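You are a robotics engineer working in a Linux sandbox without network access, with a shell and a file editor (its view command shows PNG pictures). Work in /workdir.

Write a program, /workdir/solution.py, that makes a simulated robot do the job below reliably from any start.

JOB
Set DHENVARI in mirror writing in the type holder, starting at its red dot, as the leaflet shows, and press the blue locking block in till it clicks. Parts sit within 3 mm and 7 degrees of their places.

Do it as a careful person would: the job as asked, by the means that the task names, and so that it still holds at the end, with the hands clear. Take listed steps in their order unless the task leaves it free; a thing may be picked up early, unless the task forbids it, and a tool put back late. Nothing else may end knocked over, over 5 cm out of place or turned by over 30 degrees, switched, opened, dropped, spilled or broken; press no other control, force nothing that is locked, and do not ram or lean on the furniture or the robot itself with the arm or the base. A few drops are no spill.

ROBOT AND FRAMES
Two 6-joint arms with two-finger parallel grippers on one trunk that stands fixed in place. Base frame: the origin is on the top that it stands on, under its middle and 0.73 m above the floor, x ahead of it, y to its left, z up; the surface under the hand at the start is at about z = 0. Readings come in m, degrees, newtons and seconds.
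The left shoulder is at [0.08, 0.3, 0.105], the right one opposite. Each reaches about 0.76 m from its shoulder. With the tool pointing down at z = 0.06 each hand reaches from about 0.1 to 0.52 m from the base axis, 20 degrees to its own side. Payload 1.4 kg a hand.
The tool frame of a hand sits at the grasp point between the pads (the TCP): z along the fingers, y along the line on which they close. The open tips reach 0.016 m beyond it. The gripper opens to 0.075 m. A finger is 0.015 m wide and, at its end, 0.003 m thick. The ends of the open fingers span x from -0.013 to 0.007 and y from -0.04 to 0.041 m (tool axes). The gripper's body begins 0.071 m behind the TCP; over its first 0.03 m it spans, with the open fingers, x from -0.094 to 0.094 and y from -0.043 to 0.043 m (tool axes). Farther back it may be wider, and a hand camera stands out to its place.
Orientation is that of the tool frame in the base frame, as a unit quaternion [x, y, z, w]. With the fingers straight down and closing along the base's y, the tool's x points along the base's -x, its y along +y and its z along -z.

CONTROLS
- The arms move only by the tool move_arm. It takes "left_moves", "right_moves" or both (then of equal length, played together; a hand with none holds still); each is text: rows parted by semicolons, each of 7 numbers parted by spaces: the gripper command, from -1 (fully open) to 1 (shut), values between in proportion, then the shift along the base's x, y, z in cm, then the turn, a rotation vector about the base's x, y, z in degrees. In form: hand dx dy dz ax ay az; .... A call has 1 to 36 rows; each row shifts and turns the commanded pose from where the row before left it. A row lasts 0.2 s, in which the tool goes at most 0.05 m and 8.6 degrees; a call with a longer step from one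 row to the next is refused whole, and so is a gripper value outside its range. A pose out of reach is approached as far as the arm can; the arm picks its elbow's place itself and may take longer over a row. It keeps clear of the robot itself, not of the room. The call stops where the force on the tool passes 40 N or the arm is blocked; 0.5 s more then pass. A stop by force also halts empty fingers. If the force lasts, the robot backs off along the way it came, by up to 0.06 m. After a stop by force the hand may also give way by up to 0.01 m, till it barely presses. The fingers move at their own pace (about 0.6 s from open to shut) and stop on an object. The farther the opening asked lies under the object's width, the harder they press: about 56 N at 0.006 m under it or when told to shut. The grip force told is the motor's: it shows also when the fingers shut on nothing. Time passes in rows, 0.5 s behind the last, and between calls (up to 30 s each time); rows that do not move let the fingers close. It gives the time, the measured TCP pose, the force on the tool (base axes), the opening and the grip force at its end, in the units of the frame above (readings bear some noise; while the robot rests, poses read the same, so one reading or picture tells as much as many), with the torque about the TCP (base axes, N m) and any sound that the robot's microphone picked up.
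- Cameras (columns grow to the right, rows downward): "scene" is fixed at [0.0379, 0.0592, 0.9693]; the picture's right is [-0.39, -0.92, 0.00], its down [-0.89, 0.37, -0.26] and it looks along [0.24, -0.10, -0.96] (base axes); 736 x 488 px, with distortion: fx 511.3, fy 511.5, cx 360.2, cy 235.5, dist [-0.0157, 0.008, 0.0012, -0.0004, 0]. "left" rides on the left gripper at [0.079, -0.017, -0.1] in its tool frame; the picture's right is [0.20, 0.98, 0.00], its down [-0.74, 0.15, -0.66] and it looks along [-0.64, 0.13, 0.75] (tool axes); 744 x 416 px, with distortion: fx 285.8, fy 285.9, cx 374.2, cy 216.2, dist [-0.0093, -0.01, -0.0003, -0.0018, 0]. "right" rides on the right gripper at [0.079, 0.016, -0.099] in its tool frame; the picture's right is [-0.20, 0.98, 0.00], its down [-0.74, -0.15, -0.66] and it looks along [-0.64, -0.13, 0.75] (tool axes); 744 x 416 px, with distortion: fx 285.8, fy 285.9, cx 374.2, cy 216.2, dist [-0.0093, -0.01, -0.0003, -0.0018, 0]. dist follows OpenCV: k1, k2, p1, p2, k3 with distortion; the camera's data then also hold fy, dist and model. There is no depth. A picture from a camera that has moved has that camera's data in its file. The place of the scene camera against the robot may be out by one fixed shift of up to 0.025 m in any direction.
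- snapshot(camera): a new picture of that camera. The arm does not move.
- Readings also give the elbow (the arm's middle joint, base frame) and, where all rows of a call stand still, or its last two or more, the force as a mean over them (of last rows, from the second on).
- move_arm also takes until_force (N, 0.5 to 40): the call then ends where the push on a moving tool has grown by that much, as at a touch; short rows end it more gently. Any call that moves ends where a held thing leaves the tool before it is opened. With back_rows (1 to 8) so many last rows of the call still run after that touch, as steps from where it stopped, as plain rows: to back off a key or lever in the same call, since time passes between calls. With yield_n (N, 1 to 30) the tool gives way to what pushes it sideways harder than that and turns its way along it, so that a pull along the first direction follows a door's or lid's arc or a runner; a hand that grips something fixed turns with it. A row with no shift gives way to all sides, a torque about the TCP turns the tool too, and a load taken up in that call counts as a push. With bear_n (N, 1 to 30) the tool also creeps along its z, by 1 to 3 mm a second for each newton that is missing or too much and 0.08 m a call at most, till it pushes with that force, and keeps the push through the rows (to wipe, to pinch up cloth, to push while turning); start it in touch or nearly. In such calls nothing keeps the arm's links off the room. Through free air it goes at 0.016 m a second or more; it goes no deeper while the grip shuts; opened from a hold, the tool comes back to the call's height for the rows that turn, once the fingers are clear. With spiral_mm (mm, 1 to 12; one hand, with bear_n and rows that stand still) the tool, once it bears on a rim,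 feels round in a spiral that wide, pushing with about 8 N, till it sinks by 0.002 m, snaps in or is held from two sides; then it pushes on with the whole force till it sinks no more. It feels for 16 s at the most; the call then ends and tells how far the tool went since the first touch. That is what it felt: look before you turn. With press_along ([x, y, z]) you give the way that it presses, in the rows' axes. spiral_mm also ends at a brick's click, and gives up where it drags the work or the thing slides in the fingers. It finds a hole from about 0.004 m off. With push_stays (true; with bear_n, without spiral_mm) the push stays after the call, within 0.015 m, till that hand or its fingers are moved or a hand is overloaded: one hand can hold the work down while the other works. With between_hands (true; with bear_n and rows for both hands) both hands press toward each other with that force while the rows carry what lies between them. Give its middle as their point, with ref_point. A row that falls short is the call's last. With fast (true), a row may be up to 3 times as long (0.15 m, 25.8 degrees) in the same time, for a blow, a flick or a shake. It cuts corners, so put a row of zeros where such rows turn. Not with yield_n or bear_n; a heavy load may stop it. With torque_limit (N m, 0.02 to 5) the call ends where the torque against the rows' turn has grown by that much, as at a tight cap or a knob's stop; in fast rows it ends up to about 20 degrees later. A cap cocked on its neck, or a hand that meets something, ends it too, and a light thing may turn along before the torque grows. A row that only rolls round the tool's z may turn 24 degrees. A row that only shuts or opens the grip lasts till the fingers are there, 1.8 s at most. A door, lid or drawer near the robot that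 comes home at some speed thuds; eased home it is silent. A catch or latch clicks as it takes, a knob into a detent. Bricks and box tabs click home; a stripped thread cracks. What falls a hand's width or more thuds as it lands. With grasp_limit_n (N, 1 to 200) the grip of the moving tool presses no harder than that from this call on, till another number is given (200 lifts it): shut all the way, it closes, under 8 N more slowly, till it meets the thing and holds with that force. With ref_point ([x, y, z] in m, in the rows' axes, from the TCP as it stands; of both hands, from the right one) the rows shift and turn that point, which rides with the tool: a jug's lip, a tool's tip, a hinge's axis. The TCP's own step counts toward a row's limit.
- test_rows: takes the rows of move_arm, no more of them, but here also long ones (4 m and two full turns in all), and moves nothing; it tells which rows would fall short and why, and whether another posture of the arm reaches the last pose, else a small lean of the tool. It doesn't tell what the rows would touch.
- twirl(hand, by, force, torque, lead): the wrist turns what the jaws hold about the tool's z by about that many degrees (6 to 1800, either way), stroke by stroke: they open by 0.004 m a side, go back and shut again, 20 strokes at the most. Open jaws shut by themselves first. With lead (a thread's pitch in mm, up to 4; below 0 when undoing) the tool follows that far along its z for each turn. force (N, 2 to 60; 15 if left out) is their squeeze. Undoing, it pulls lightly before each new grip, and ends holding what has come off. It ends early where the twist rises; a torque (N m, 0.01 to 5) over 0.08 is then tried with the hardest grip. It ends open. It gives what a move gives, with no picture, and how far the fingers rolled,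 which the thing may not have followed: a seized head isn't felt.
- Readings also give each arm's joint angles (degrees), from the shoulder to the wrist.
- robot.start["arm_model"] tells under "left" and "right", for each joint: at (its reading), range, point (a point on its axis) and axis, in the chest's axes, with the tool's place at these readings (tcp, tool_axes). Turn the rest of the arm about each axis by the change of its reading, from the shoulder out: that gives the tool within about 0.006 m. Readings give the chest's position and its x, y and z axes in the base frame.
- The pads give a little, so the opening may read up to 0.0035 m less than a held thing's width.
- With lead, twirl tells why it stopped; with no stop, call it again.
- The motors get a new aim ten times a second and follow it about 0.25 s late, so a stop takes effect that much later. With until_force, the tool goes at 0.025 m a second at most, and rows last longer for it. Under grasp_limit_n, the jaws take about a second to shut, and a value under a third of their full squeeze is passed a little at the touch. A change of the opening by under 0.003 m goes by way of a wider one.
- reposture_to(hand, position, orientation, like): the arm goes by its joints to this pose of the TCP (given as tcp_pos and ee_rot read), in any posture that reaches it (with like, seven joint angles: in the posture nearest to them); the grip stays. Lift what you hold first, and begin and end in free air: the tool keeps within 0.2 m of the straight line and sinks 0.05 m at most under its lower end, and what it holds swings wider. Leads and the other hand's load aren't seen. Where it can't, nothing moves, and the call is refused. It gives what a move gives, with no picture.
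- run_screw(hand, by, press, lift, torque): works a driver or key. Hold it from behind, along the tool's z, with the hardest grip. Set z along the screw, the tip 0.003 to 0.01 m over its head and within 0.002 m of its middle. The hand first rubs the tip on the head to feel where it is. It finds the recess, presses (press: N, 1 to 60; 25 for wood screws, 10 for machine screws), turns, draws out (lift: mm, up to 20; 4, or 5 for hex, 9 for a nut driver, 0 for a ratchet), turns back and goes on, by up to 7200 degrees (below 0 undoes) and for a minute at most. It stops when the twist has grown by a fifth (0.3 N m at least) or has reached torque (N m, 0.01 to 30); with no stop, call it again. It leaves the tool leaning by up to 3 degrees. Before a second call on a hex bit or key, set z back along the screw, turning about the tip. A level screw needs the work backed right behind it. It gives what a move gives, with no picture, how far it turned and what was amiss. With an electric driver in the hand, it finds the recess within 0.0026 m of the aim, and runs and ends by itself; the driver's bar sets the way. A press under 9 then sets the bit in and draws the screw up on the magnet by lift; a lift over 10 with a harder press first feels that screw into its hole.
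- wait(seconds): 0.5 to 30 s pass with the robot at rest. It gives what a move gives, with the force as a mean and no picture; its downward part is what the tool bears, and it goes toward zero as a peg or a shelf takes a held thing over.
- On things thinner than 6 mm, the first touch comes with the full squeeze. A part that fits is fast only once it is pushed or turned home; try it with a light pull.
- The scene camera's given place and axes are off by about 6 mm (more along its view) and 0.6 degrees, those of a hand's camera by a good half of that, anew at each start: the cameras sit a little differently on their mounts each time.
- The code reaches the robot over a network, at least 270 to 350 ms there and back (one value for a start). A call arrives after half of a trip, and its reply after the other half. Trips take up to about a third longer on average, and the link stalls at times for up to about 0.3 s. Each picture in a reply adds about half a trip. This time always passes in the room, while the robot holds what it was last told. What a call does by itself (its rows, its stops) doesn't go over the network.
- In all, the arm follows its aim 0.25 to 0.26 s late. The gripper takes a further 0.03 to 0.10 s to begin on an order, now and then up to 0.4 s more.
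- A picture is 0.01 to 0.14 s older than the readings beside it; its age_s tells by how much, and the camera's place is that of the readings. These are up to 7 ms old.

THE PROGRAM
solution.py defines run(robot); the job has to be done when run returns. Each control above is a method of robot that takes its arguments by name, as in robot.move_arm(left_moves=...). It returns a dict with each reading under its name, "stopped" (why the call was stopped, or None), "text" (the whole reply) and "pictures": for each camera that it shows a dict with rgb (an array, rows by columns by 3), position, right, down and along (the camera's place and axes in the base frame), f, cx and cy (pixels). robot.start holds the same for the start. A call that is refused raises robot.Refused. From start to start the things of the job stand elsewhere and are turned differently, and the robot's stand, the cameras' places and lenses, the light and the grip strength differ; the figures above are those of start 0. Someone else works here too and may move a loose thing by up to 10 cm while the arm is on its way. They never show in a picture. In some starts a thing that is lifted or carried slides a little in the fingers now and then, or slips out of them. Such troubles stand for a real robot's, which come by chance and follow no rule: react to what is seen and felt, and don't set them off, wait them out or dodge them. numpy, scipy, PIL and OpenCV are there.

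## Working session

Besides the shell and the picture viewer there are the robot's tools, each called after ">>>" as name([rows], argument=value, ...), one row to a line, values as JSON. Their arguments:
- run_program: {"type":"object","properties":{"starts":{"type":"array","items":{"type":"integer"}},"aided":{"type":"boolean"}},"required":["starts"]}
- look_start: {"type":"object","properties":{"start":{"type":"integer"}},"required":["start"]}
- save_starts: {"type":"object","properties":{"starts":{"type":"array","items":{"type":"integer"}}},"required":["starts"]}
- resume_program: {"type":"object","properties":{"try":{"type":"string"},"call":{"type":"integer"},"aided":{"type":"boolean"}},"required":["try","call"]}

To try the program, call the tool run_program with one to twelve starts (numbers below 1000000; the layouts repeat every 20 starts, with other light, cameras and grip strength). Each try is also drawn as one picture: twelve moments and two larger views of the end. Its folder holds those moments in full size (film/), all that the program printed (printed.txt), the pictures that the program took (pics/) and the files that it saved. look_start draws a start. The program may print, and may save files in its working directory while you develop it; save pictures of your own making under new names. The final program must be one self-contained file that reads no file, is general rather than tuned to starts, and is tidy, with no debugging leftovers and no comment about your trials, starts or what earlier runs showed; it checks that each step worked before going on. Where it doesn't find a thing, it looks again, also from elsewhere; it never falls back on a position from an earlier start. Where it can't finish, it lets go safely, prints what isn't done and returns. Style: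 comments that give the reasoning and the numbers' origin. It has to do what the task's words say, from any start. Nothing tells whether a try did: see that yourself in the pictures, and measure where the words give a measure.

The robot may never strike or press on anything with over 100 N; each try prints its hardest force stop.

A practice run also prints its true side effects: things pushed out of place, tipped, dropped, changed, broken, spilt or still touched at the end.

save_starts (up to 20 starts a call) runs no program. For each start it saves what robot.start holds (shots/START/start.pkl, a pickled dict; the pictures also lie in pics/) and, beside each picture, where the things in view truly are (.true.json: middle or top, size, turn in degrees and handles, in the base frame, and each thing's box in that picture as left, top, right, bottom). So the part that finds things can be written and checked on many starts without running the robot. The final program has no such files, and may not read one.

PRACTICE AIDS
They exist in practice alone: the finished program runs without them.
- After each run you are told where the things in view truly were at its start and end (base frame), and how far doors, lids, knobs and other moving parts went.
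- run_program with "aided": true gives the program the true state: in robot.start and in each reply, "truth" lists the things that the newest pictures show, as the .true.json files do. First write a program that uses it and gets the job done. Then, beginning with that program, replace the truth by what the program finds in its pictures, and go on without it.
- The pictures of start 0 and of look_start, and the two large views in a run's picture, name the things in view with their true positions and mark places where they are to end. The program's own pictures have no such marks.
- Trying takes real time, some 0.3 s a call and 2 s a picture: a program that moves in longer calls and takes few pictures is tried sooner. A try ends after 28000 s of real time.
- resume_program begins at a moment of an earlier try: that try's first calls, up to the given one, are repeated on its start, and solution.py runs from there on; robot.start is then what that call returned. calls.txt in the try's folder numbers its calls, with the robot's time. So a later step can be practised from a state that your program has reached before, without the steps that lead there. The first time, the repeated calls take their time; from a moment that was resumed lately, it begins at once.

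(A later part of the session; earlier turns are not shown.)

```bash
cd /workdir && cat src/a_head.py src/f_move.py src/g_look.py
```

```text
import contextlib
import copy
import heapq
import itertools
import re

import cv2
import numpy as np
from scipy.spatial.transform import Rotation

MM = 0.001
DEG = np.pi / 180
UP = np.array([0.0, 0.0, 1.0])
HANDS = ("left", "right")

# ------------------------------------------------------------------------------- the kit
# All planning is done in the kit's frame: origin on the table under the middle of the slot,
# x toward the handle, y away from the red dot. Sizes are measured on the kit itself.
HOLDER_TOP = 34 * MM
HOLDER_HALF = (40 * MM, 86.5 * MM)
SLOT_HALF = (10.7 * MM, 64.5 * MM)
SLOT_FLOOR = 24 * MM
RED_DOT = np.array([0.0, -75.5 * MM, HOLDER_TOP])
BOARD_TOP = 12 * MM
BOARD_X = (-90 * MM, 170 * MM)
BOARD_HALF_Y = 360 * MM
RAIL_X = 162 * MM
RAIL_TOP = 36 * MM


# ------------------------------------------------------------------------------- moving
class Setback(Exception):
    """A step did not turn out as it should; the part is looked for and tried again."""


class NoWay(Setback):
    """An arm cannot get to a pose, and has not set out for it."""


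# The joints' friction holds the arm up to 0.7 degrees short of its aim. A dying shake about
# the aim (degrees, times a weight for each joint) leaves it within about 0.5 mm instead.
SHAKE = np.outer([1.6, -1.4, 1.2, -1.0, 0.8, -0.6, 0.4, 0], [0.5, 1, -1, 0.8, 0.7, 0.7]) * DEG


class Arm:
    """One arm: keeps track of what it was told, moves it and tells where it truly is."""

    def __init__(self, robot, hand):
        self.robot, self.hand = robot, hand
        self.model = ArmModel(robot.start, hand)
        self.touch_up = Pose()       # what the latest picture adds to the calibrated model
        self.jaws = FULLY_OPEN       # the opening asked for
        self.held = None             # the part between the fingers, in tool axes
        self.droop = np.zeros(6)     # how far from its aim the arm comes to rest
        self.aim_unsure = False      # after a stop, it is not known how far the rows got
        self.clicked = False         # whether the last thing heard was a catch taking, not letting go
        self.read(robot.start)
        self.aim = self.home = self.q

    def read(self, reply):
        turn = Rotation.from_quat(reply[self.hand + "_ee_rot"]).as_matrix()
        self.q = self.model.solve(Pose(reply[self.hand + "_tcp_pos"], turn))
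        self.opening = reply[self.hand + "_opening"]
        self.force = reply[self.hand + "_wrist_force"][2]
        for sound in re.findall("snap|click|pop", str(reply.get("heard"))):
            self.clicked = sound != "pop"

    def lost_hold(self):
        return self.opening < self.held.kind.size.min() - 3.5 * MM

    def pose(self):
        return self.touch_up * self.model.true_pose(self.q)

    def pose_at(self, aim):
        return self.touch_up * self.model.true_pose(aim + self.droop)

    def aimed_pose(self):
        return self.pose_at(self.aim)

    def margin(self, pose):
        return self.model.margin(self.model.true_solve(pose, with_sag=False))

    def joints(self, pose):
        q = self.model.true_solve(self.touch_up.inverse() * pose)
        if self.model.margin(q) < -1 * DEG:
            raise NoWay(f"the {self.hand} arm cannot reach a pose")
        return q - self.droop

    def line(self, *legs):
        """Joint angles along straight legs, each given as (tool pose, rows)."""
        path, start = [], self.aimed_pose()
        for end, rows in legs:
            twist = end.minus(start)
            rows = max(rows, int(norm(twist[:3]) / 0.025 + 1), int(norm(twist[3:]) / (5 * DEG) + 1))
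            path += [self.joints(start.moved(twist * (row + 1) / rows)) for row in range(rows)]
            start = end
        return path

    def play(self, path, settle=0.0, **options):
        """Moves through the joint angles, a row each, then shakes with that strength."""
        path = list(path) + (list(path[-1] + settle * SHAKE) if settle else [])
        low, high = self.model.range.T   # an aim beyond a stop would be cut short unnoticed
        path = [np.clip(q, low + 0.2 * DEG, high - 0.2 * DEG) for q in path]
        for first in range(0, len(path), 36):
            poses = [self.model.read_pose(q) for q in [self.aim] + path[first:first + 36]]
            steps = np.array([after.minus(before) for before, after in zip(poses, poses[1:])])
            if norm(steps[:, :3]).max() > 0.048 or norm(steps[:, 3:]).max() > 8.4 * DEG:
                options["fast"] = True
            rows = np.c_[np.full(len(steps), 1 - 2 * self.jaws / FULLY_OPEN), steps[:, :3] * 100, steps[:, 3:] / DEG]
            text = ";".join(" ".join(f"{value:.4f}" for value in row) for row in rows)
            try:
                reply = self.robot.move_arm(**{self.hand + "_moves": text}, **options)
            except self.robot.Refused as refusal:
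                raise Setback(f"a move was refused: {refusal}") from refusal
            self.read(reply)
            self.aim = path[first:first + 36][-1]
            log("play", self.hand, len(rows), "t", reply["clock"], "tcp", self.pose().p * 1e3, "off", self.pose().minus(self.aimed_pose()) / np.r_[[MM] * 3, [DEG] * 3], "F", reply[self.hand + "_wrist_force"], "op", self.opening, reply["stopped"] or "")
            if reply["stopped"]:
                self.aim, self.aim_unsure = self.q - self.droop, True
                raise Setback(f"the {self.hand} arm was stopped: {reply['stopped']}")
            if self.held and self.lost_hold():
                raise Setback("it has slipped out of the fingers")
        if settle >= 1 and self.aim_unsure:
            self.aim, self.aim_unsure = self.q - self.droop, False
        elif settle >= 1:
            self.droop += 0.6 * (self.q - self.aim - self.droop)

    def move(self, *legs, **options):
        self.play(self.line(*legs), **options)

    def set_jaws(self, opening):
        """Asks for an opening, and gives the one that is reached."""
        self.jaws = min(opening, FULLY_OPEN)
        self.play([self.aim])
        return self.opening

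    def rising(self):
        """The way straight up to the height of transit."""
        here = self.aimed_pose()
        over = hovering(here, self.held)
        rise = over.p[2] - here.p[2]
        return self.line((here.shifted(0.2 * rise * UP), 1), (over, 2), (over, 1)) if rise > 4 * MM else []

    def arc(self, start, end, inward, upward):
        """Joint angles from one posture to another, no lower than the height of transit; or None."""
        twist = self.model.read_pose(end).minus(self.model.read_pose(start))
        # Up to 60 mm or 18 degrees a row, with a gentle start and end.
        way = norm(twist[:3]) + 2 * abs(inward) + 2 * upward
        rows = int(1.5 * max(way / 0.055, np.abs(end - start).sum() / (22 * DEG))) + 2
        foot = self.model.true_base().apply(self.model.points[0])
        path = []
        for share in (1 - np.cos(np.linspace(0, np.pi, rows + 1)[1:-1])) / 2:
            pose = self.pose_at(start + share * (end - start))
            toward = (foot - pose.p) * (1, 1, 0)
            pose.p[2] = max(pose.p[2], hovering(pose, self.held).p[2])
            pose.p += np.sin(np.pi * share) * (inward * toward / norm(toward) + upward * UP)
            q = self.model.true_solve(self.touch_up.inverse() * pose)
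            if q is None:
                return None
            path.append(np.clip(q - self.droop, *self.model.range.T))
        return path + [end]

    def freest_way(self, start, end, room):
        """The arc between two postures that keeps the clearest of things, or None if all would touch."""
        def clearance(q):
            pose = self.pose_at(q)
            free = room.clearance(pose, self.jaws)
            return min(free, room.distances(pose.apply(self.held.corners())).min()) if self.held else free

        # No way can be asked to be freer than its ends are.
        enough = min(clearance(start), clearance(end), 12 * MM)
        best, best_free = None, min(enough - 2 * MM, -2 * MM)
        for bulge in ((0, 0), (0.04, 0), (-0.04, 0), (0, 0.04), (0.08, 0), (-0.08, 0), (0.06, 0.06), (0.13, 0)):
            path = self.arc(start, end, *bulge)
            free = min(map(clearance, path)) if path else -np.inf
            if free > best_free + MM:
                best, best_free = path, free
            if best_free > enough - 2 * MM:
                break
        return best

    def travel(self, goal, room, jaws=None):
        """Rises, then goes to a pose at or over the height of transit, if need be by way of the home posture."""
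        if self.aim_unsure:
            self.play(self.rising() or [self.aim], settle=1)
        if jaws is not None:
            self.play(self.rising())   # the fingers open only once they are clear of everything
            self.jaws = min(jaws, FULLY_OPEN)
        path = self.rising()
        start, end = path[-1] if path else self.aim, self.joints(goal)
        legs = [self.freest_way(start, end, room)]
        if not all(legs):
            legs = [self.freest_way(start, self.home, room), self.freest_way(self.home, end, room)]
        if not all(legs):
            raise NoWay(f"the {self.hand} arm has no free way")
        self.play(sum(legs, path))


# ------------------------------------------------------------------------------- looking
# The region to be searched, as cells of 20 mm: the board and the table round its open sides.
CELLS = np.array([(x, y, 0) for x in np.arange(-0.17, 0.16, 0.02) for y in np.arange(-0.40, 0.41, 0.02)])
CELLS[:, 2] = ground(CELLS) + 12 * MM
# Tool axes: from the camera to the ground through the open parts of its picture; the middle one first.
CLEAR_RAYS = np.array([(-0.36, 0, 0.93), (-0.33, 0.45, 0.83), (-0.33, -0.45, 0.83)])


class Bench:
    """The arms, what is known of the parts, and the looking that keeps it up to date."""

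    def __init__(self, robot):
        self.robot = robot
        self.arms = [Arm(robot, hand) for hand in HANDS]
        self.parts = []                            # every part seen, except the one in a hand
        self.row = []                              # names of those that sit in the slot
        self.unseen = np.ones(len(CELLS))          # how much each cell is still worth a look
        self.outlooks = []                         # poses to search from, with the cells they cover
        self.random = np.random.default_rng(0)
        self.busy = []                             # arms that are not parked

    def part(self, name):
        return next((part for part in self.parts if part.kind.name == name), None)

    def room(self, without=None):
        return Room(self.arms[0].model.true_base(), [part for part in self.parts if part is not without])

    def forget(self, part):
        """Drops a part from the list. It is sought within 0.1 m first, as far as things get moved."""
        self.parts = [other for other in self.parts if other is not part]
        self.unseen = 1 + 50 * np.exp(-(norm(CELLS[:, :2] - part.pose.p[:2]) / 0.08) ** 2)

    def park(self, arm):
        """Takes an arm out to its own side, where it is in nobody's way."""
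        side = np.sign(arm.model.points[0, 1])
        place = Pose((0.27, side * 0.47, 0.11), pointing_down(side * 40 * DEG))
        arm.travel(arm.model.true_base() * place, self.room())
        self.busy = [other for other in self.busy if other is not arm]

    def go(self, arm, goal, jaws=None):
        for other in self.busy:
            if other is not arm:
                self.park(other)
        self.busy = [arm]
        arm.travel(goal, self.room(), jaws)

    def can_go(self, arm, pose):
        """Takes the open hand to a pose to look from, if there is a way."""
        with contextlib.suppress(NoWay):
            self.go(arm, pose, FULLY_OPEN)
            return True
        return False

    def snapshot(self, arm):
        """A picture from where the model has the camera, and how unsure that pose is."""
        reply = self.robot.snapshot(camera=arm.hand)
        view = View(reply["pictures"][arm.hand])
        log_picture(reply)
        model = arm.model
        arm.q = model.solve(view.pose * model.mount.inverse())
        on_hand = view.at(model.true_mount())
        for hull in gripper_hulls(arm.opening):
            on_hand.hide(hull, 2 if model.mount_sighting[0].any() else 12)
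        view.pose, rates = model.camera(arm.q)
        return view, rates @ model.covariance @ rates.T + PLAY

    def locate(self, arm, view, covariance, hanging_free=True):
        """Corrects the view's pose by the kit's edges, and learns about the arm from it."""
        edges = view.at(view.pose)
        edges.free = view.free.copy()
        for part in self.parts:
            edges.hide(part.corners(), 2)
        if arm.held:
            edges.hide(arm.model.true_pose(arm.q).apply(arm.held.corners()), 5)
        fit = fit_kit(edges, covariance)
        matched = fit is not None and fit[3] > 0.5
        log("locate", arm.hand, fit and round(fit[3], 2), fit and fit[0].minus(view.pose) / np.r_[[MM] * 3, [DEG] * 3])
        if matched:
            view.pose = fit[0]
            if hanging_free:
                arm.model.sightings.append((arm.q, *fit[:3]))
                arm.model.calibrate()
        arm.touch_up = view.pose * arm.model.camera(arm.q)[0].inverse()
        return matched

    def look(self, arm, hanging_free=True, discover=True):
        """Takes a picture and updates what is known; gives its finder and the parts seen in it."""
        view, covariance = self.snapshot(arm)
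        self.locate(arm, view, covariance, hanging_free)
        finder = PartFinder(view)
        if arm.held:
            self.measure_held(arm, finder)
            view.hide(arm.pose().apply(arm.held.corners()), 5)
        seen = [part for part in self.parts if self.follow(finder, part)]
        if discover:
            for new in finder.find_all(seen):
                if self.admit(new, seen, arm.held):
                    seen.append(new)
            self.unseen[self.covered(view)] = 0
        log_parts(self, seen, finder)
        return finder, seen

    @staticmethod
    def follow(finder, part):
        """Checks that a part is where it was, and measures it anew if this picture is better."""
        view = finder.view
        if norm(view.pose.p - part.pose.p) > 0.27 or view.sees(part.pose.apply(EDGE_POINTS * part.kind.size)).mean() < 0.45:
            return False

        def cost(_, R):
            # One outline tells a box's turn only to some 10 degrees, so what was known counts too.
            return 0.005 * Rotation.from_matrix(R @ part.pose.R.T).magnitude() / DEG

        new = refine([finder], part.kind, part.pose, steps=(2, 1, 0.5, 0.25, 0.12), cost=cost)[1]
        if not finder.shows(new):
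            return False
        if new.distance < part.distance + 0.02 or norm(new.pose.p - part.pose.p) > 3 * MM:
            part.pose, part.distance = new.pose, new.distance
        return True

    def admit(self, new, seen, held):
        """Adds a newly found part, unless it contradicts what is better known."""
        name = new.kind.name
        settled = self.row + [part.kind.name for part in seen + ([held] if held else [])]
        if name != "?" and name in settled:
            return False
        near = [part for part in self.parts if norm(part.pose.p - new.pose.p) < (16 if name == "?" else 9) * MM]
        if any(part.kind.name not in ("?", name) and (name == "?" or part.distance < new.distance or part in seen)
               for part in near):
            return False
        self.parts = [part for part in self.parts if part not in near and (name == "?" or part.kind.name != name)]
        self.parts.append(new)
        return True

    @staticmethod
    def measure_held(arm, finder):
        """Notices if the part has slid down between the pads."""
        tool, kind = arm.pose(), arm.held.kind
        pose, closing = tool * arm.held.pose, tool.R[:, 1]
        down = closing * closing[2] - UP
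        # One picture hardly tells a slide from a shift across, so only small shifts are allowed for.
        moves = np.array(list(itertools.product(np.arange(0, 12, 0.5), (0, -0.7, 0.7), (0, -0.6, 0.6))))
        places = pose.p + moves @ [down, np.cross(closing, down), closing] * MM
        scores = finder.score(kind, places, np.tile(pose.R, (len(moves), 1, 1))) - np.abs(moves) @ (0.01, 0.03, 0.02)
        best = np.argmax(scores)
        gain = scores[best] - scores[moves[:, 0] <= 1].max()
        log("held", kind.name, "%.2f %.2f" % finder.scores(Part(kind, Pose(places[best], pose.R))), moves[best], round(gain, 2))
        # Glints and the hand's shadow gain up to a tenth for each point that a score can reach.
        if gain > (0.3 if kind.name in SLUGS else 0.12):
            arm.held = Part(kind, tool.inverse() * pose.shifted(moves[best, 0] * MM * down))

    @staticmethod
    def covered(view):
        """The cells in which a part would show whole, near and steeply enough to be read."""
        toward = view.pose.p - CELLS
        whole = view.sees(CELLS[:, None] + corners(np.array([30, 30, 24]) * MM)).all(1)
        return whole & (norm(toward) < 0.27) & (toward[:, 2] > 0.62 * norm(toward))

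    @staticmethod
    def viewpoint(arm, target, R, ray, height=HOVER):
        """The pose with these tool axes that has the target on this ray of the camera."""
        tool = hovering(Pose(R=R)).shifted((height - HOVER) * UP)
        camera, ray = tool.apply(arm.model.mount.p), R @ ray
        return tool.shifted((target - camera - ray * (target[2] - camera[2]) / ray[2]) * (1, 1, 0))

    @staticmethod
    def can_look(arm, pose, room):
        return arm.margin(pose) > 5 * DEG and room.clearance(pose, FULLY_OPEN) > 8 * MM

    def find_kit(self):
        """Looks along the table for the red dot, which ties the kit's frame to the robot's."""
        for arm, x, y in [(self.arms[y < 0], x, y) for x, y in
                          ((0.27, -0.04), (0.27, 0.1), (0.35, -0.1), (0.35, 0.1), (0.27, -0.25), (0.27, 0.25))]:
            out = np.linspace(arm.aim, arm.joints(Pose((x, y, 0.11), pointing_down(0))), 13)
            arm.play(out[1:])
            view, covariance = self.snapshot(arm)
            for pixel, turn in itertools.product(find_red_dots(view), (0, 4, -4, 8, -8, 12, -12)):
                kit = Pose(view.on_plane(pixel, HOLDER_TOP), rot_z(turn * DEG)) * Pose(-RED_DOT)
                # Once the dot is laid on its place, mostly the camera's turn about it is unsure.
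                arm.model.base = kit.inverse()
                view_in_kit = view.at(kit.inverse() * view.pose)
                if self.locate(arm, view_in_kit, covariance):
                    dot_there = norm(view_in_kit.project(RED_DOT) - pixel) < 4
                    if dot_there:
                        self.arms[arm is self.arms[0]].model.base = arm.model.true_base()
                        self.busy = [arm] + [other for other in self.arms if other is not arm]
                        return
                arm.model, arm.touch_up = ArmModel(self.robot.start, arm.hand), Pose()
            arm.play(out[-2::-1])
        raise Setback("the type holder was not found")

    def calibrate(self, arm):
        """Pictures of the holder with the hand turned in different ways tell the arm's errors."""
        side = np.sign(arm.model.points[0, 1])
        views = []
        for yaw, tilt, height in ((0, 0, 0.09), (-45, 0, HOVER), (-90, 15, 0.08), (-90, -15, HOVER), (-130, 0, 0.08),
                                  (40, 0, 0.08), (-20, -15, 0.08), (-70, 0, 0.09), (20, -15, HOVER)):
            R, room = pointing_down(side * yaw * DEG, tilt * DEG), self.room()
            poses = (self.viewpoint(arm, (-nearer, side * (y + nearer), HOLDER_TOP), R, CLEAR_RAYS[0], height)
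                     for y in (0, 0.05, 0.1) for nearer in (0, 0.015, 0.03, 0.045))
            pose = next((pose for pose in poses if self.can_look(arm, pose, room)), None)
            if pose is None or not self.can_go(arm, pose):
                continue
            view, covariance = self.snapshot(arm)
            self.locate(arm, view, covariance)
            views.append(view)
            if len(views) >= 5 and len(arm.model.sightings) >= 4 and arm.model.sight_fingertips(views, arm.opening):
                log("errors", arm.hand, arm.model.errors / np.r_[[DEG] * 12, [MM] * 3, [DEG] * 3, [MM] * 3, [DEG] * 3])
                arm.touch_up = Pose()
                return
        if len(arm.model.sightings) < 3:
            raise Setback(f"the {arm.hand} camera does not find the kit's edges")

    def calibrate_arms(self):
        for arm in list(self.busy) + [arm for arm in self.arms if arm not in self.busy]:
            self.calibrate(arm)

    def choose_outlooks(self):
        """A grid of poses over the board, shifted and turned at random so that no two searches are alike."""
        room, self.outlooks = self.room(), []
        shift, turn = self.random.uniform(-0.025, 0.025, 3) * (1, 1, 0), self.random.uniform(-25, 25)
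        for arm in self.arms:
            view = View(self.robot.start["pictures"][arm.hand]).at(arm.model.true_mount())
            for hull in gripper_hulls(FULLY_OPEN):
                view.hide(hull, 6)
            for x, y, yaw in itertools.product(np.arange(-0.13, 0.15, 0.055), np.arange(-0.36, 0.37, 0.06),
                                               (0, 50, -50, 100, -100)):
                pose = Pose((x, y, 0.11) + shift, pointing_down((yaw + turn) * DEG))
                if self.can_look(arm, pose, room):
                    self.outlooks.append((arm, pose, self.covered(view.at(pose * view.pose))))

    def search(self, found=lambda: False):
        """Looks where most is yet unseen, until found() holds or all has been seen."""
        def worth(outlook):
            arm, pose, cells = outlook
            way = norm(pose.minus(places[arm.hand]) * (1, 1, 1, 0.15, 0.15, 0.15)) + 0.4 * (arm not in self.busy)
            return self.unseen[cells].sum() / (0.7 + way)

        if not found():
            self.choose_outlooks()
        while not found():
            places = {arm.hand: arm.pose() for arm in self.arms}
            arm, pose, cells = max(self.outlooks, key=worth)
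            if self.unseen[cells].sum() < 4:
                return
            if self.can_go(arm, pose):
                self.look(arm)
                self.unseen[cells] = 0
            cells[:] = False

    def look_from(self, target, azimuth, elevation, unlike=(), discover=False):
        """A close look at a place from as near to that side as an arm can get.

        The side differs by 20 degrees at least from those of the finders in unlike. Returns
        what look() does, or None and no parts."""
        wanted = rot_z(azimuth) @ (np.cos(elevation), 0, np.sin(elevation))
        taken = [finder.view.pose.p - target for finder in unlike]
        options = []
        for step, tilt, ray in itertools.product(range(24), (-30, -15, 0, 18), CLEAR_RAYS):
            R = pointing_down(step * 15 * DEG, tilt * DEG)
            side = -R @ ray / norm(ray)
            if all(side @ other < np.cos(20 * DEG) * norm(other) for other in taken):
                options += [(norm(side - wanted) + 0.3 * abs(ray[1]) + 0.25 * (arm not in self.busy), arm, R, ray)
                            for arm in self.arms]
        room = self.room()
        for _, arm, R, ray in sorted(options, key=lambda option: option[0]):
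            pose = self.viewpoint(arm, target, R, ray)
            if self.can_look(arm, pose, room) and self.can_go(arm, pose):
                return self.look(arm, discover=discover)
        return None, []

    def confirm(self, part):
        """A second look, from above, at a part that did not show; it is forgotten if it is not there."""
        part.distance = np.inf
        if part in self.parts and part in self.look_from(part.pose.p, np.pi, 65 * DEG, discover=True)[1]:
            return True
        if part in self.parts:
            self.forget(part)
        return False

    def examine(self, part):
        """Finds out from pictures from all round what a part is and how it lies."""
        along = part.pose.R[:, 0 if abs(part.pose.R[2, 2]) > 0.5 else 2]
        finders = []
        for turn in (0, 90, 180, 270):
            finder = self.look_from(part.pose.p, np.arctan2(along[1], along[0]) + turn * DEG, 45 * DEG, finders)[0]
            finders += [finder] if finder and finder.view.sees(part.corners()).mean() > 0.7 else []
        # A millimetre cannot be seen, so on the board the block is taken to stand unless it is clearly low.
        rests = RESTS[:2] if part.kind is BLOCK and depth_in_board(part.pose.p) > 0 else RESTS
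        box = finders and plain_box(finders, finders[0].view.project(part.pose.p), [BLOCK] if part.kind is BLOCK else UNREAD, rests)
        log("examined", part.kind.name, part.pose.p / MM, box and (box.kind.size / MM, box.pose.p / MM, box.pose.R[2], [round(float(finder.scores(box)[1]), 2) for finder in finders]))
        if not box or np.median([finder.scores(box)[1] for finder in finders]) < 0.42:
            self.forget(part)
            raise Setback("what was taken for a part does not show from other sides")
        if part.kind is BLOCK:
            # Its two ends look alike; if it toppled off the board, its top points away from it.
            box = min(box.both_ways(), key=lambda end: depth_in_board(end.pose.apply(5 * MM * UP)) - end.pose.R[2, 2])
        else:
            box = read_letter(finders, box)
        log("read", box.kind.name, box.pose.R[:, 2], box.pose.R[2])
        box.sure = True
        self.parts = [other for other in self.parts if other is not part]
        self.admit(box, [], None)
```

```bash
cd /workdir && cat src/e_plan.py
```

```text
# ------------------------------------------------------------------------------- planning
FULLY_OPEN = 75 * MM
HOVER = 66 * MM                           # height of the lowest point in transit: 18 mm over the set type
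PAD = np.array([-1.5, 0, 9]) * MM         # middle of the pads' gripping end, in tool axes
SHALLOW_TIPS = HOLDER_TOP - SLOT_FLOOR + 3 * MM   # tips this high on a part stay clear of the holder
STEEPEST = 42 * DEG                       # beyond this tilt the gripper's body would meet the table
TYPE_AXES = rot_z(-90 * DEG)              # letters stand up toward the handle
SPOTS = np.array([(x, y * 0.05, 0) for x in (-0.125, -0.065, -0.02, 0.025, 0.07) for y in range(-6, 7)])


def finger_section(z):
    return [np.interp(-z, -FINGER_SECTIONS[:, 0], column) for column in FINGER_SECTIONS.T[1:]]


def gripper_points():
    """Points on the shut gripper (tool axes), the side each opens to, and the room each needs."""
    rows = []
    for z in np.array([16, 12, 8, 4, 0, -5, -11, -18, -26, -35, -44, -54, -66]) * MM:
        x0, x1, thick = finger_section(z)
        count = min(int((x1 - x0) / (4.5 * MM)) + 2, 7)
        rows += [(x, side * y, z, side, max(-z, 0) / 15)
                 for x in np.linspace(x0, x1, count) for y in (0, thick) for side in (-1, 1)]
    # Out of the cameras' sight, each finger has a heel that is the first to meet the table.
    rows += [(x * MM, side * y * MM, z * MM, side, 3 * MM) for x, z in ((-96, -52), (-72, -42))
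             for y in (0, 14, 27) for side in (-1, 1)]
    across = np.linspace(-46, 46, 7) * MM
    rows += [(x * MM, y, -68 * MM, 0, 4 * MM) for x in (-94, -75, -55, -30, 5) for y in across]
    rows += [(x * MM, y, z * MM, 0, 4 * MM) for x, z in ((94, -85), (62, -80), (100, -110), (-94, -105), (-90, -170))
             for y in across]
    rows = np.array(rows)
    return rows[:, :3], rows[:, 3:4] * (0, 0.5, 0), rows[:, 4]


GRIPPER_POINTS, GRIPPER_SIDES, GRIPPER_ROOM = gripper_points()
PAD_OUTLINE = np.array([(x, 0, z) for z in np.arange(-15, 17) * MM for x in finger_section(z)[:2]])


def lowest_point(R, held=None):
    """Height of the lowest point of the gripper and its load over the TCP."""
    points = GRIPPER_POINTS if held is None else np.vstack([GRIPPER_POINTS, held.corners()])
    return (points @ R[2]).min()


def lowest_fingertip(R):
    return (GRIPPER_POINTS[GRIPPER_POINTS[:, 2] > 0] @ R[2]).min()


def hovering(tool, held=None):
    return Pose((*tool.p[:2], HOVER - lowest_point(tool.R, held)), tool.R)


class Room:
    """Boxes that the gripper must keep out of; their sizes include the room to be left."""

    def __init__(self, robot_frame, parts):
        def upright(x, y, top, room):
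            return Pose((np.mean(x), np.mean(y), 0)), np.array([np.ptp(x), np.ptp(y), 2 * top]) / 2 + room

        boxes = [upright((-1, 1), (-1, 1), 0, 1 * MM),
                 upright(BOARD_X, (-BOARD_HALF_Y, BOARD_HALF_Y), BOARD_TOP, 1.4 * MM),
                 upright((-HOLDER_HALF[0], HOLDER_HALF[0]), (-HOLDER_HALF[1], HOLDER_HALF[1]), HOLDER_TOP, 1.4 * MM),
                 upright((0.04, 0.132), (-0.011, 0.011), HOLDER_TOP, 2 * MM),
                 upright((RAIL_X, BOARD_X[1]), (-BOARD_HALF_Y, BOARD_HALF_Y), RAIL_TOP, 2 * MM),
                 # The leaflet leans back by 27 degrees from behind the rail; cloths lie beside it.
                 (Pose((BOARD_X[1], 0, 0), rot([0, 25 * DEG, 0])) * Pose((0.5, 0, 0)), (0.5, 1, 1))]
        # The scene camera's mast and the arms' own feet.
        boxes += [(robot_frame * Pose(place), (half, half, 0.3))
                  for place, half in (((0.015, 0, 0), 0.052), ((0.05, 0.3, 0), 0.065), ((0.05, -0.3, 0), 0.065))]
        boxes += [(part.pose, part.kind.size / 2 + 2.5 * MM) for part in parts]
        self.parts = list(parts)
        self.centres = np.array([pose.p for pose, _ in boxes])
        self.axes = np.array([pose.R for pose, _ in boxes])
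        self.halves = np.array([half for _, half in boxes])

    def distances(self, points):
        """Each point's distance from the nearest box (negative inside one)."""
        beyond = np.abs((points - self.centres[:, None]) @ self.axes) - self.halves[:, None]
        return (norm(np.maximum(beyond, 0)) + np.minimum(beyond.max(-1), 0)).min(0)

    def clearance(self, tool, jaws):
        return (self.distances(tool.apply(GRIPPER_POINTS + jaws * GRIPPER_SIDES)) - GRIPPER_ROOM).min()

    def free_spots(self):
        """Level places to put a part down on, well apart from the other parts."""
        spots = SPOTS + ground(SPOTS)[:, None] * UP
        ring = np.array([rot_z(step * 45 * DEG)[:, 0] for step in range(8)]) * 22 * MM
        level = (ground(spots[:, None] + ring) == spots[:, 2:]).all(1) & (spots[:, 2] <= BOARD_TOP)
        return [spot for spot in spots[level] if all(norm((part.pose.p - spot)[:2]) > 45 * MM for part in self.parts)]


class Grasp:
    """One way for an arm to hold a part."""

    def __init__(self, arm, part, tool, tilt):
        self.arm, self.tool, self.tilt = arm, tool, tilt
        self.held = Part(part.kind, tool.inverse() * part.pose)
        self.axis = np.argmax(np.abs(self.held.pose.R[1]))   # the part's axis that the jaws close along
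        self.width = part.kind.size[self.axis]
        self.span = np.ptp(self.held.corners()[:, 1])        # more than the width if the grasp is skew
        self.jaws = self.span + 14 * MM
        self.for_slot = self.axis == 1 and part.upright() and abs(tilt) < 35 * DEG
        self.goal = None   # the (spot, yaw, tilt) to put the part down with; None for the slot
        self.lean = 1      # toward which of the slot's walls the part will lean

    @classmethod
    def square(cls, arm, part, axis, side, tilt):
        """The grasp with the jaws along one of the part's level axes."""
        kind, pose = part.kind, part.pose
        closing = side * pose.R[:, axis]
        R = pointing_down(np.arctan2(-closing[0], closing[1]), tilt)
        foot, p = pose.p[2] - half_height(kind, pose.R), pose.p - R @ PAD
        p[2] = max(p[2], foot + 2.5 * MM - lowest_fingertip(R))
        if cls(arm, part, Pose(p, R), tilt).for_slot:
            # No finger may stand out beyond the side (+x) that is to meet the slug before it.
            p[2] = foot + SHALLOW_TIPS - lowest_fingertip(R)
            fingers = PAD_OUTLINE @ R.T + p - pose.p
            fingers = fingers[fingers[:, 2] < foot + 24.5 * MM - pose.p[2]] @ pose.R[:, 0]
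            beyond = fingers.max() - kind.size[0] / 2 + (2 if kind is BLOCK else 0.5) * MM
            p -= np.clip(beyond, 0, kind.size[0] / 2 + 2 * MM) * pose.R[:, 0]   # but the pads must stay on it
        return cls(arm, part, Pose(p, R), tilt)

    def toward(self, goal):
        other = copy.copy(self)
        other.goal = goal
        return other

    def style(self):
        """What tells this grasp from the others of the same part."""
        return (self.arm.hand, self.held.kind.name, *np.round(self.held.pose.R.ravel(), 1))

    def trouble(self, room, tool, spare):
        """How awkward it is to have the part at this tool pose, or None if it cannot be done."""
        margin = self.arm.margin(tool)
        if margin < spare or self.arm.margin(hovering(tool, self.held)) < spare:
            return None
        for play, cost in ((14 * MM, 0), (8 * MM, 3)):
            if room.clearance(tool, self.span + play) > 0:
                return cost + max(1 - margin / (12 * DEG), 0), self.span + play
        return None

    def reaches_slot(self, place):
        """Whether the arm can go through all of the seating; chooses the side to lean to."""
        def margin(lean):
            poses = [seating_pose(self.held, place, *step) for step in
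                     ((-3 * lean, 8, 0, 6 * lean), (14 * lean, 8, -2, 6 * lean), (0, -14, 0, 0, 3), (0, 0, -30))]
            return min(self.arm.margin(pose) for pose in poses + [hovering(poses[0], self.held)])

        if not self.for_slot:
            return False
        self.lean = 1 if margin(1) > min(margin(-1), 10 * DEG) else -1
        return margin(self.lean) > 4 * DEG


def seating_pose(held, place, x, y, z, across=0.0, along=0.0):
    """The tool's pose with the part's foot so many mm from its place, its top leaning by degrees to +x and +y."""
    foot = Pose(-held.kind.size[2] / 2 * UP)
    R = rot(np.array([-along, across, 0]) * DEG) @ TYPE_AXES
    return Pose(place + foot.p + np.array([x, y, z]) * MM, R) * (held.pose * foot).inverse()


def put_pose(held, spot, yaw, tilt):
    """The tool's pose that has the held part on the spot."""
    R = pointing_down(yaw, tilt)
    return Pose(spot + half_height(held.kind, R @ held.pose.R) * UP - R @ held.pose.p, R)


def plan_move(arms, room, part, place, failed):
    """The first move on the best way to get a part into the slot at place (None: just face up).

    A hand rolls only 236 degrees, and each arm reaches only some of the slot, so a part may
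    have to be put down and taken anew. A lying part is stood up by taking it with the hand
    tilted one way and putting it down tilted the other. Returns the grasp, or None if there is
    no way. Grasps count as the more awkward the more often their style is listed in failed."""
    queue, order, done = [], itertools.count(), set()
    kind, spots = part.kind, room.free_spots()

    def push(cost, step, *arguments):
        heapq.heappush(queue, (cost, next(order), step, arguments))

    def rest(cost, pose, first):
        if place is None and pose.R[2, 2] > 0.9:
            return first
        for arm, axis, side, tilt in itertools.product(arms, range(3), (1, -1), (0, 14, -14, 27, -27, 41, -41)):
            if abs(pose.R[2, axis]) < 0.5:
                push(cost + abs(tilt) / 14, take, pose, (arm, axis, side, tilt * DEG), first)

    def take(cost, pose, choice, first):
        arm, axis, side, tilt = choice
        key = (arm.hand, axis, side, tilt, *np.round(pose.R[2]))
        if key in done:
            return None
        grasp = Grasp.square(arm, Part(kind, pose), axis, side, tilt)
        trouble = grasp.trouble(room, grasp.tool, (8 if first else 4) * DEG)
        if trouble:
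            done.add(key)
            cost, grasp.jaws = cost + trouble[0] + 4 * failed.count(grasp.style()) ** 2, trouble[1]
            if place is not None and grasp.reaches_slot(place):
                push(cost, lambda _: first or grasp)
            # Every further move is one more chance to drop the part, so it counts the most.
            tilts = [tilt] + ([tilt - np.sign(tilt) * 90 * DEG] if abs(tilt) > 35 * DEG else [])
            for spot, step, new_tilt in itertools.product(spots, range(12), tilts):
                way = norm(spot - pose.p) + norm(spot[:2] - (-0.05, 0))
                push(cost + 10 + 3 * way, put, grasp, (spot, step * 30 * DEG, new_tilt), first)

    def put(cost, grasp, goal, first):
        spot, yaw, tilt = goal
        pose = put_pose(grasp.held, spot, yaw, tilt) * grasp.held.pose
        key = (*spot, *np.round(pose.R.ravel(), 1))
        # A part let go a few degrees short of upright drops onto its foot.
        goal = (spot, yaw, np.clip(tilt, -STEEPEST, STEEPEST))
        trouble = key not in done and grasp.trouble(room, put_pose(grasp.held, *goal), 8 * DEG)
        if trouble:
            done.add(key)
            push(cost + trouble[0], rest, pose, first or grasp.toward(goal))

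    for turn in range(1 + kind.symmetric):
        push(0, rest, part.pose * Pose(R=rot_z(turn * np.pi)), None)
    while queue and queue[0][0] < 70:
        cost, _, step, arguments = heapq.heappop(queue)
        result = step(cost, *arguments)
        if result:
            return result
    return None


def plan_aside(room, grasp, near):
    """The nearest free place for a held part, the same way up as it was taken: (spot, yaw, tilt), or None."""
    for spot in sorted(room.free_spots(), key=lambda spot: norm(spot - near) + norm(spot[:2] - (-0.05, 0)) / 2):
        goals = [(spot, step * 30 * DEG, grasp.tilt) for step in range(12)]
        troubles = [grasp.trouble(room, put_pose(grasp.held, *goal), 8 * DEG) or (np.inf,) for goal in goals]
        if min(troubles)[0] < 1:
            return goals[troubles.index(min(troubles))]
    return None


def plan_rescue(arms, room, part, failed):
    """Gets a part out of the way or out of a tight corner with any grasp at all, even a skew one."""
    points = part.corners()
    tips = max(points[:, 2].max() - 10 * MM, points[:, 2].min() + 2.5 * MM)
    flattest = part.pose.R[:, np.argmin(np.abs(part.pose.R[2]))]
    options = []
    for arm, step, tilt, aside in itertools.product(arms, range(36), (0, -14, 14, -27, 27, -38), (0, -4, 4)):
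        R = pointing_down(np.arctan2(flattest[1], flattest[0]) + step * 10 * DEG, tilt * DEG)
        tool = Pose(part.pose.p - R @ PAD + np.cross(R[:, 1], UP) * aside * MM, R)
        tool.p[2] = tips - lowest_fingertip(R)
        grasp = Grasp(arm, part, tool, tilt * DEG)
        skew = np.arccos(min(abs(grasp.held.pose.R[1, grasp.axis]), 1)) / DEG
        if min(arm.margin(tool), arm.margin(hovering(tool, grasp.held))) > 4 * DEG:
            grasp.jaws = grasp.span + 7 * MM
            free = min(room.clearance(tool, grasp.jaws) / MM, 2)
            if free > -2:
                cost = skew / 25 + abs(aside) / 5 + abs(tilt) / 100 + failed.count(grasp.style()) - free
                options.append((cost, grasp))
    for _, grasp in sorted(options, key=lambda option: option[0])[:10]:
        goal = plan_aside(room, grasp, part.pose.p)
        if goal:
            return grasp.toward(goal)
    return None
```

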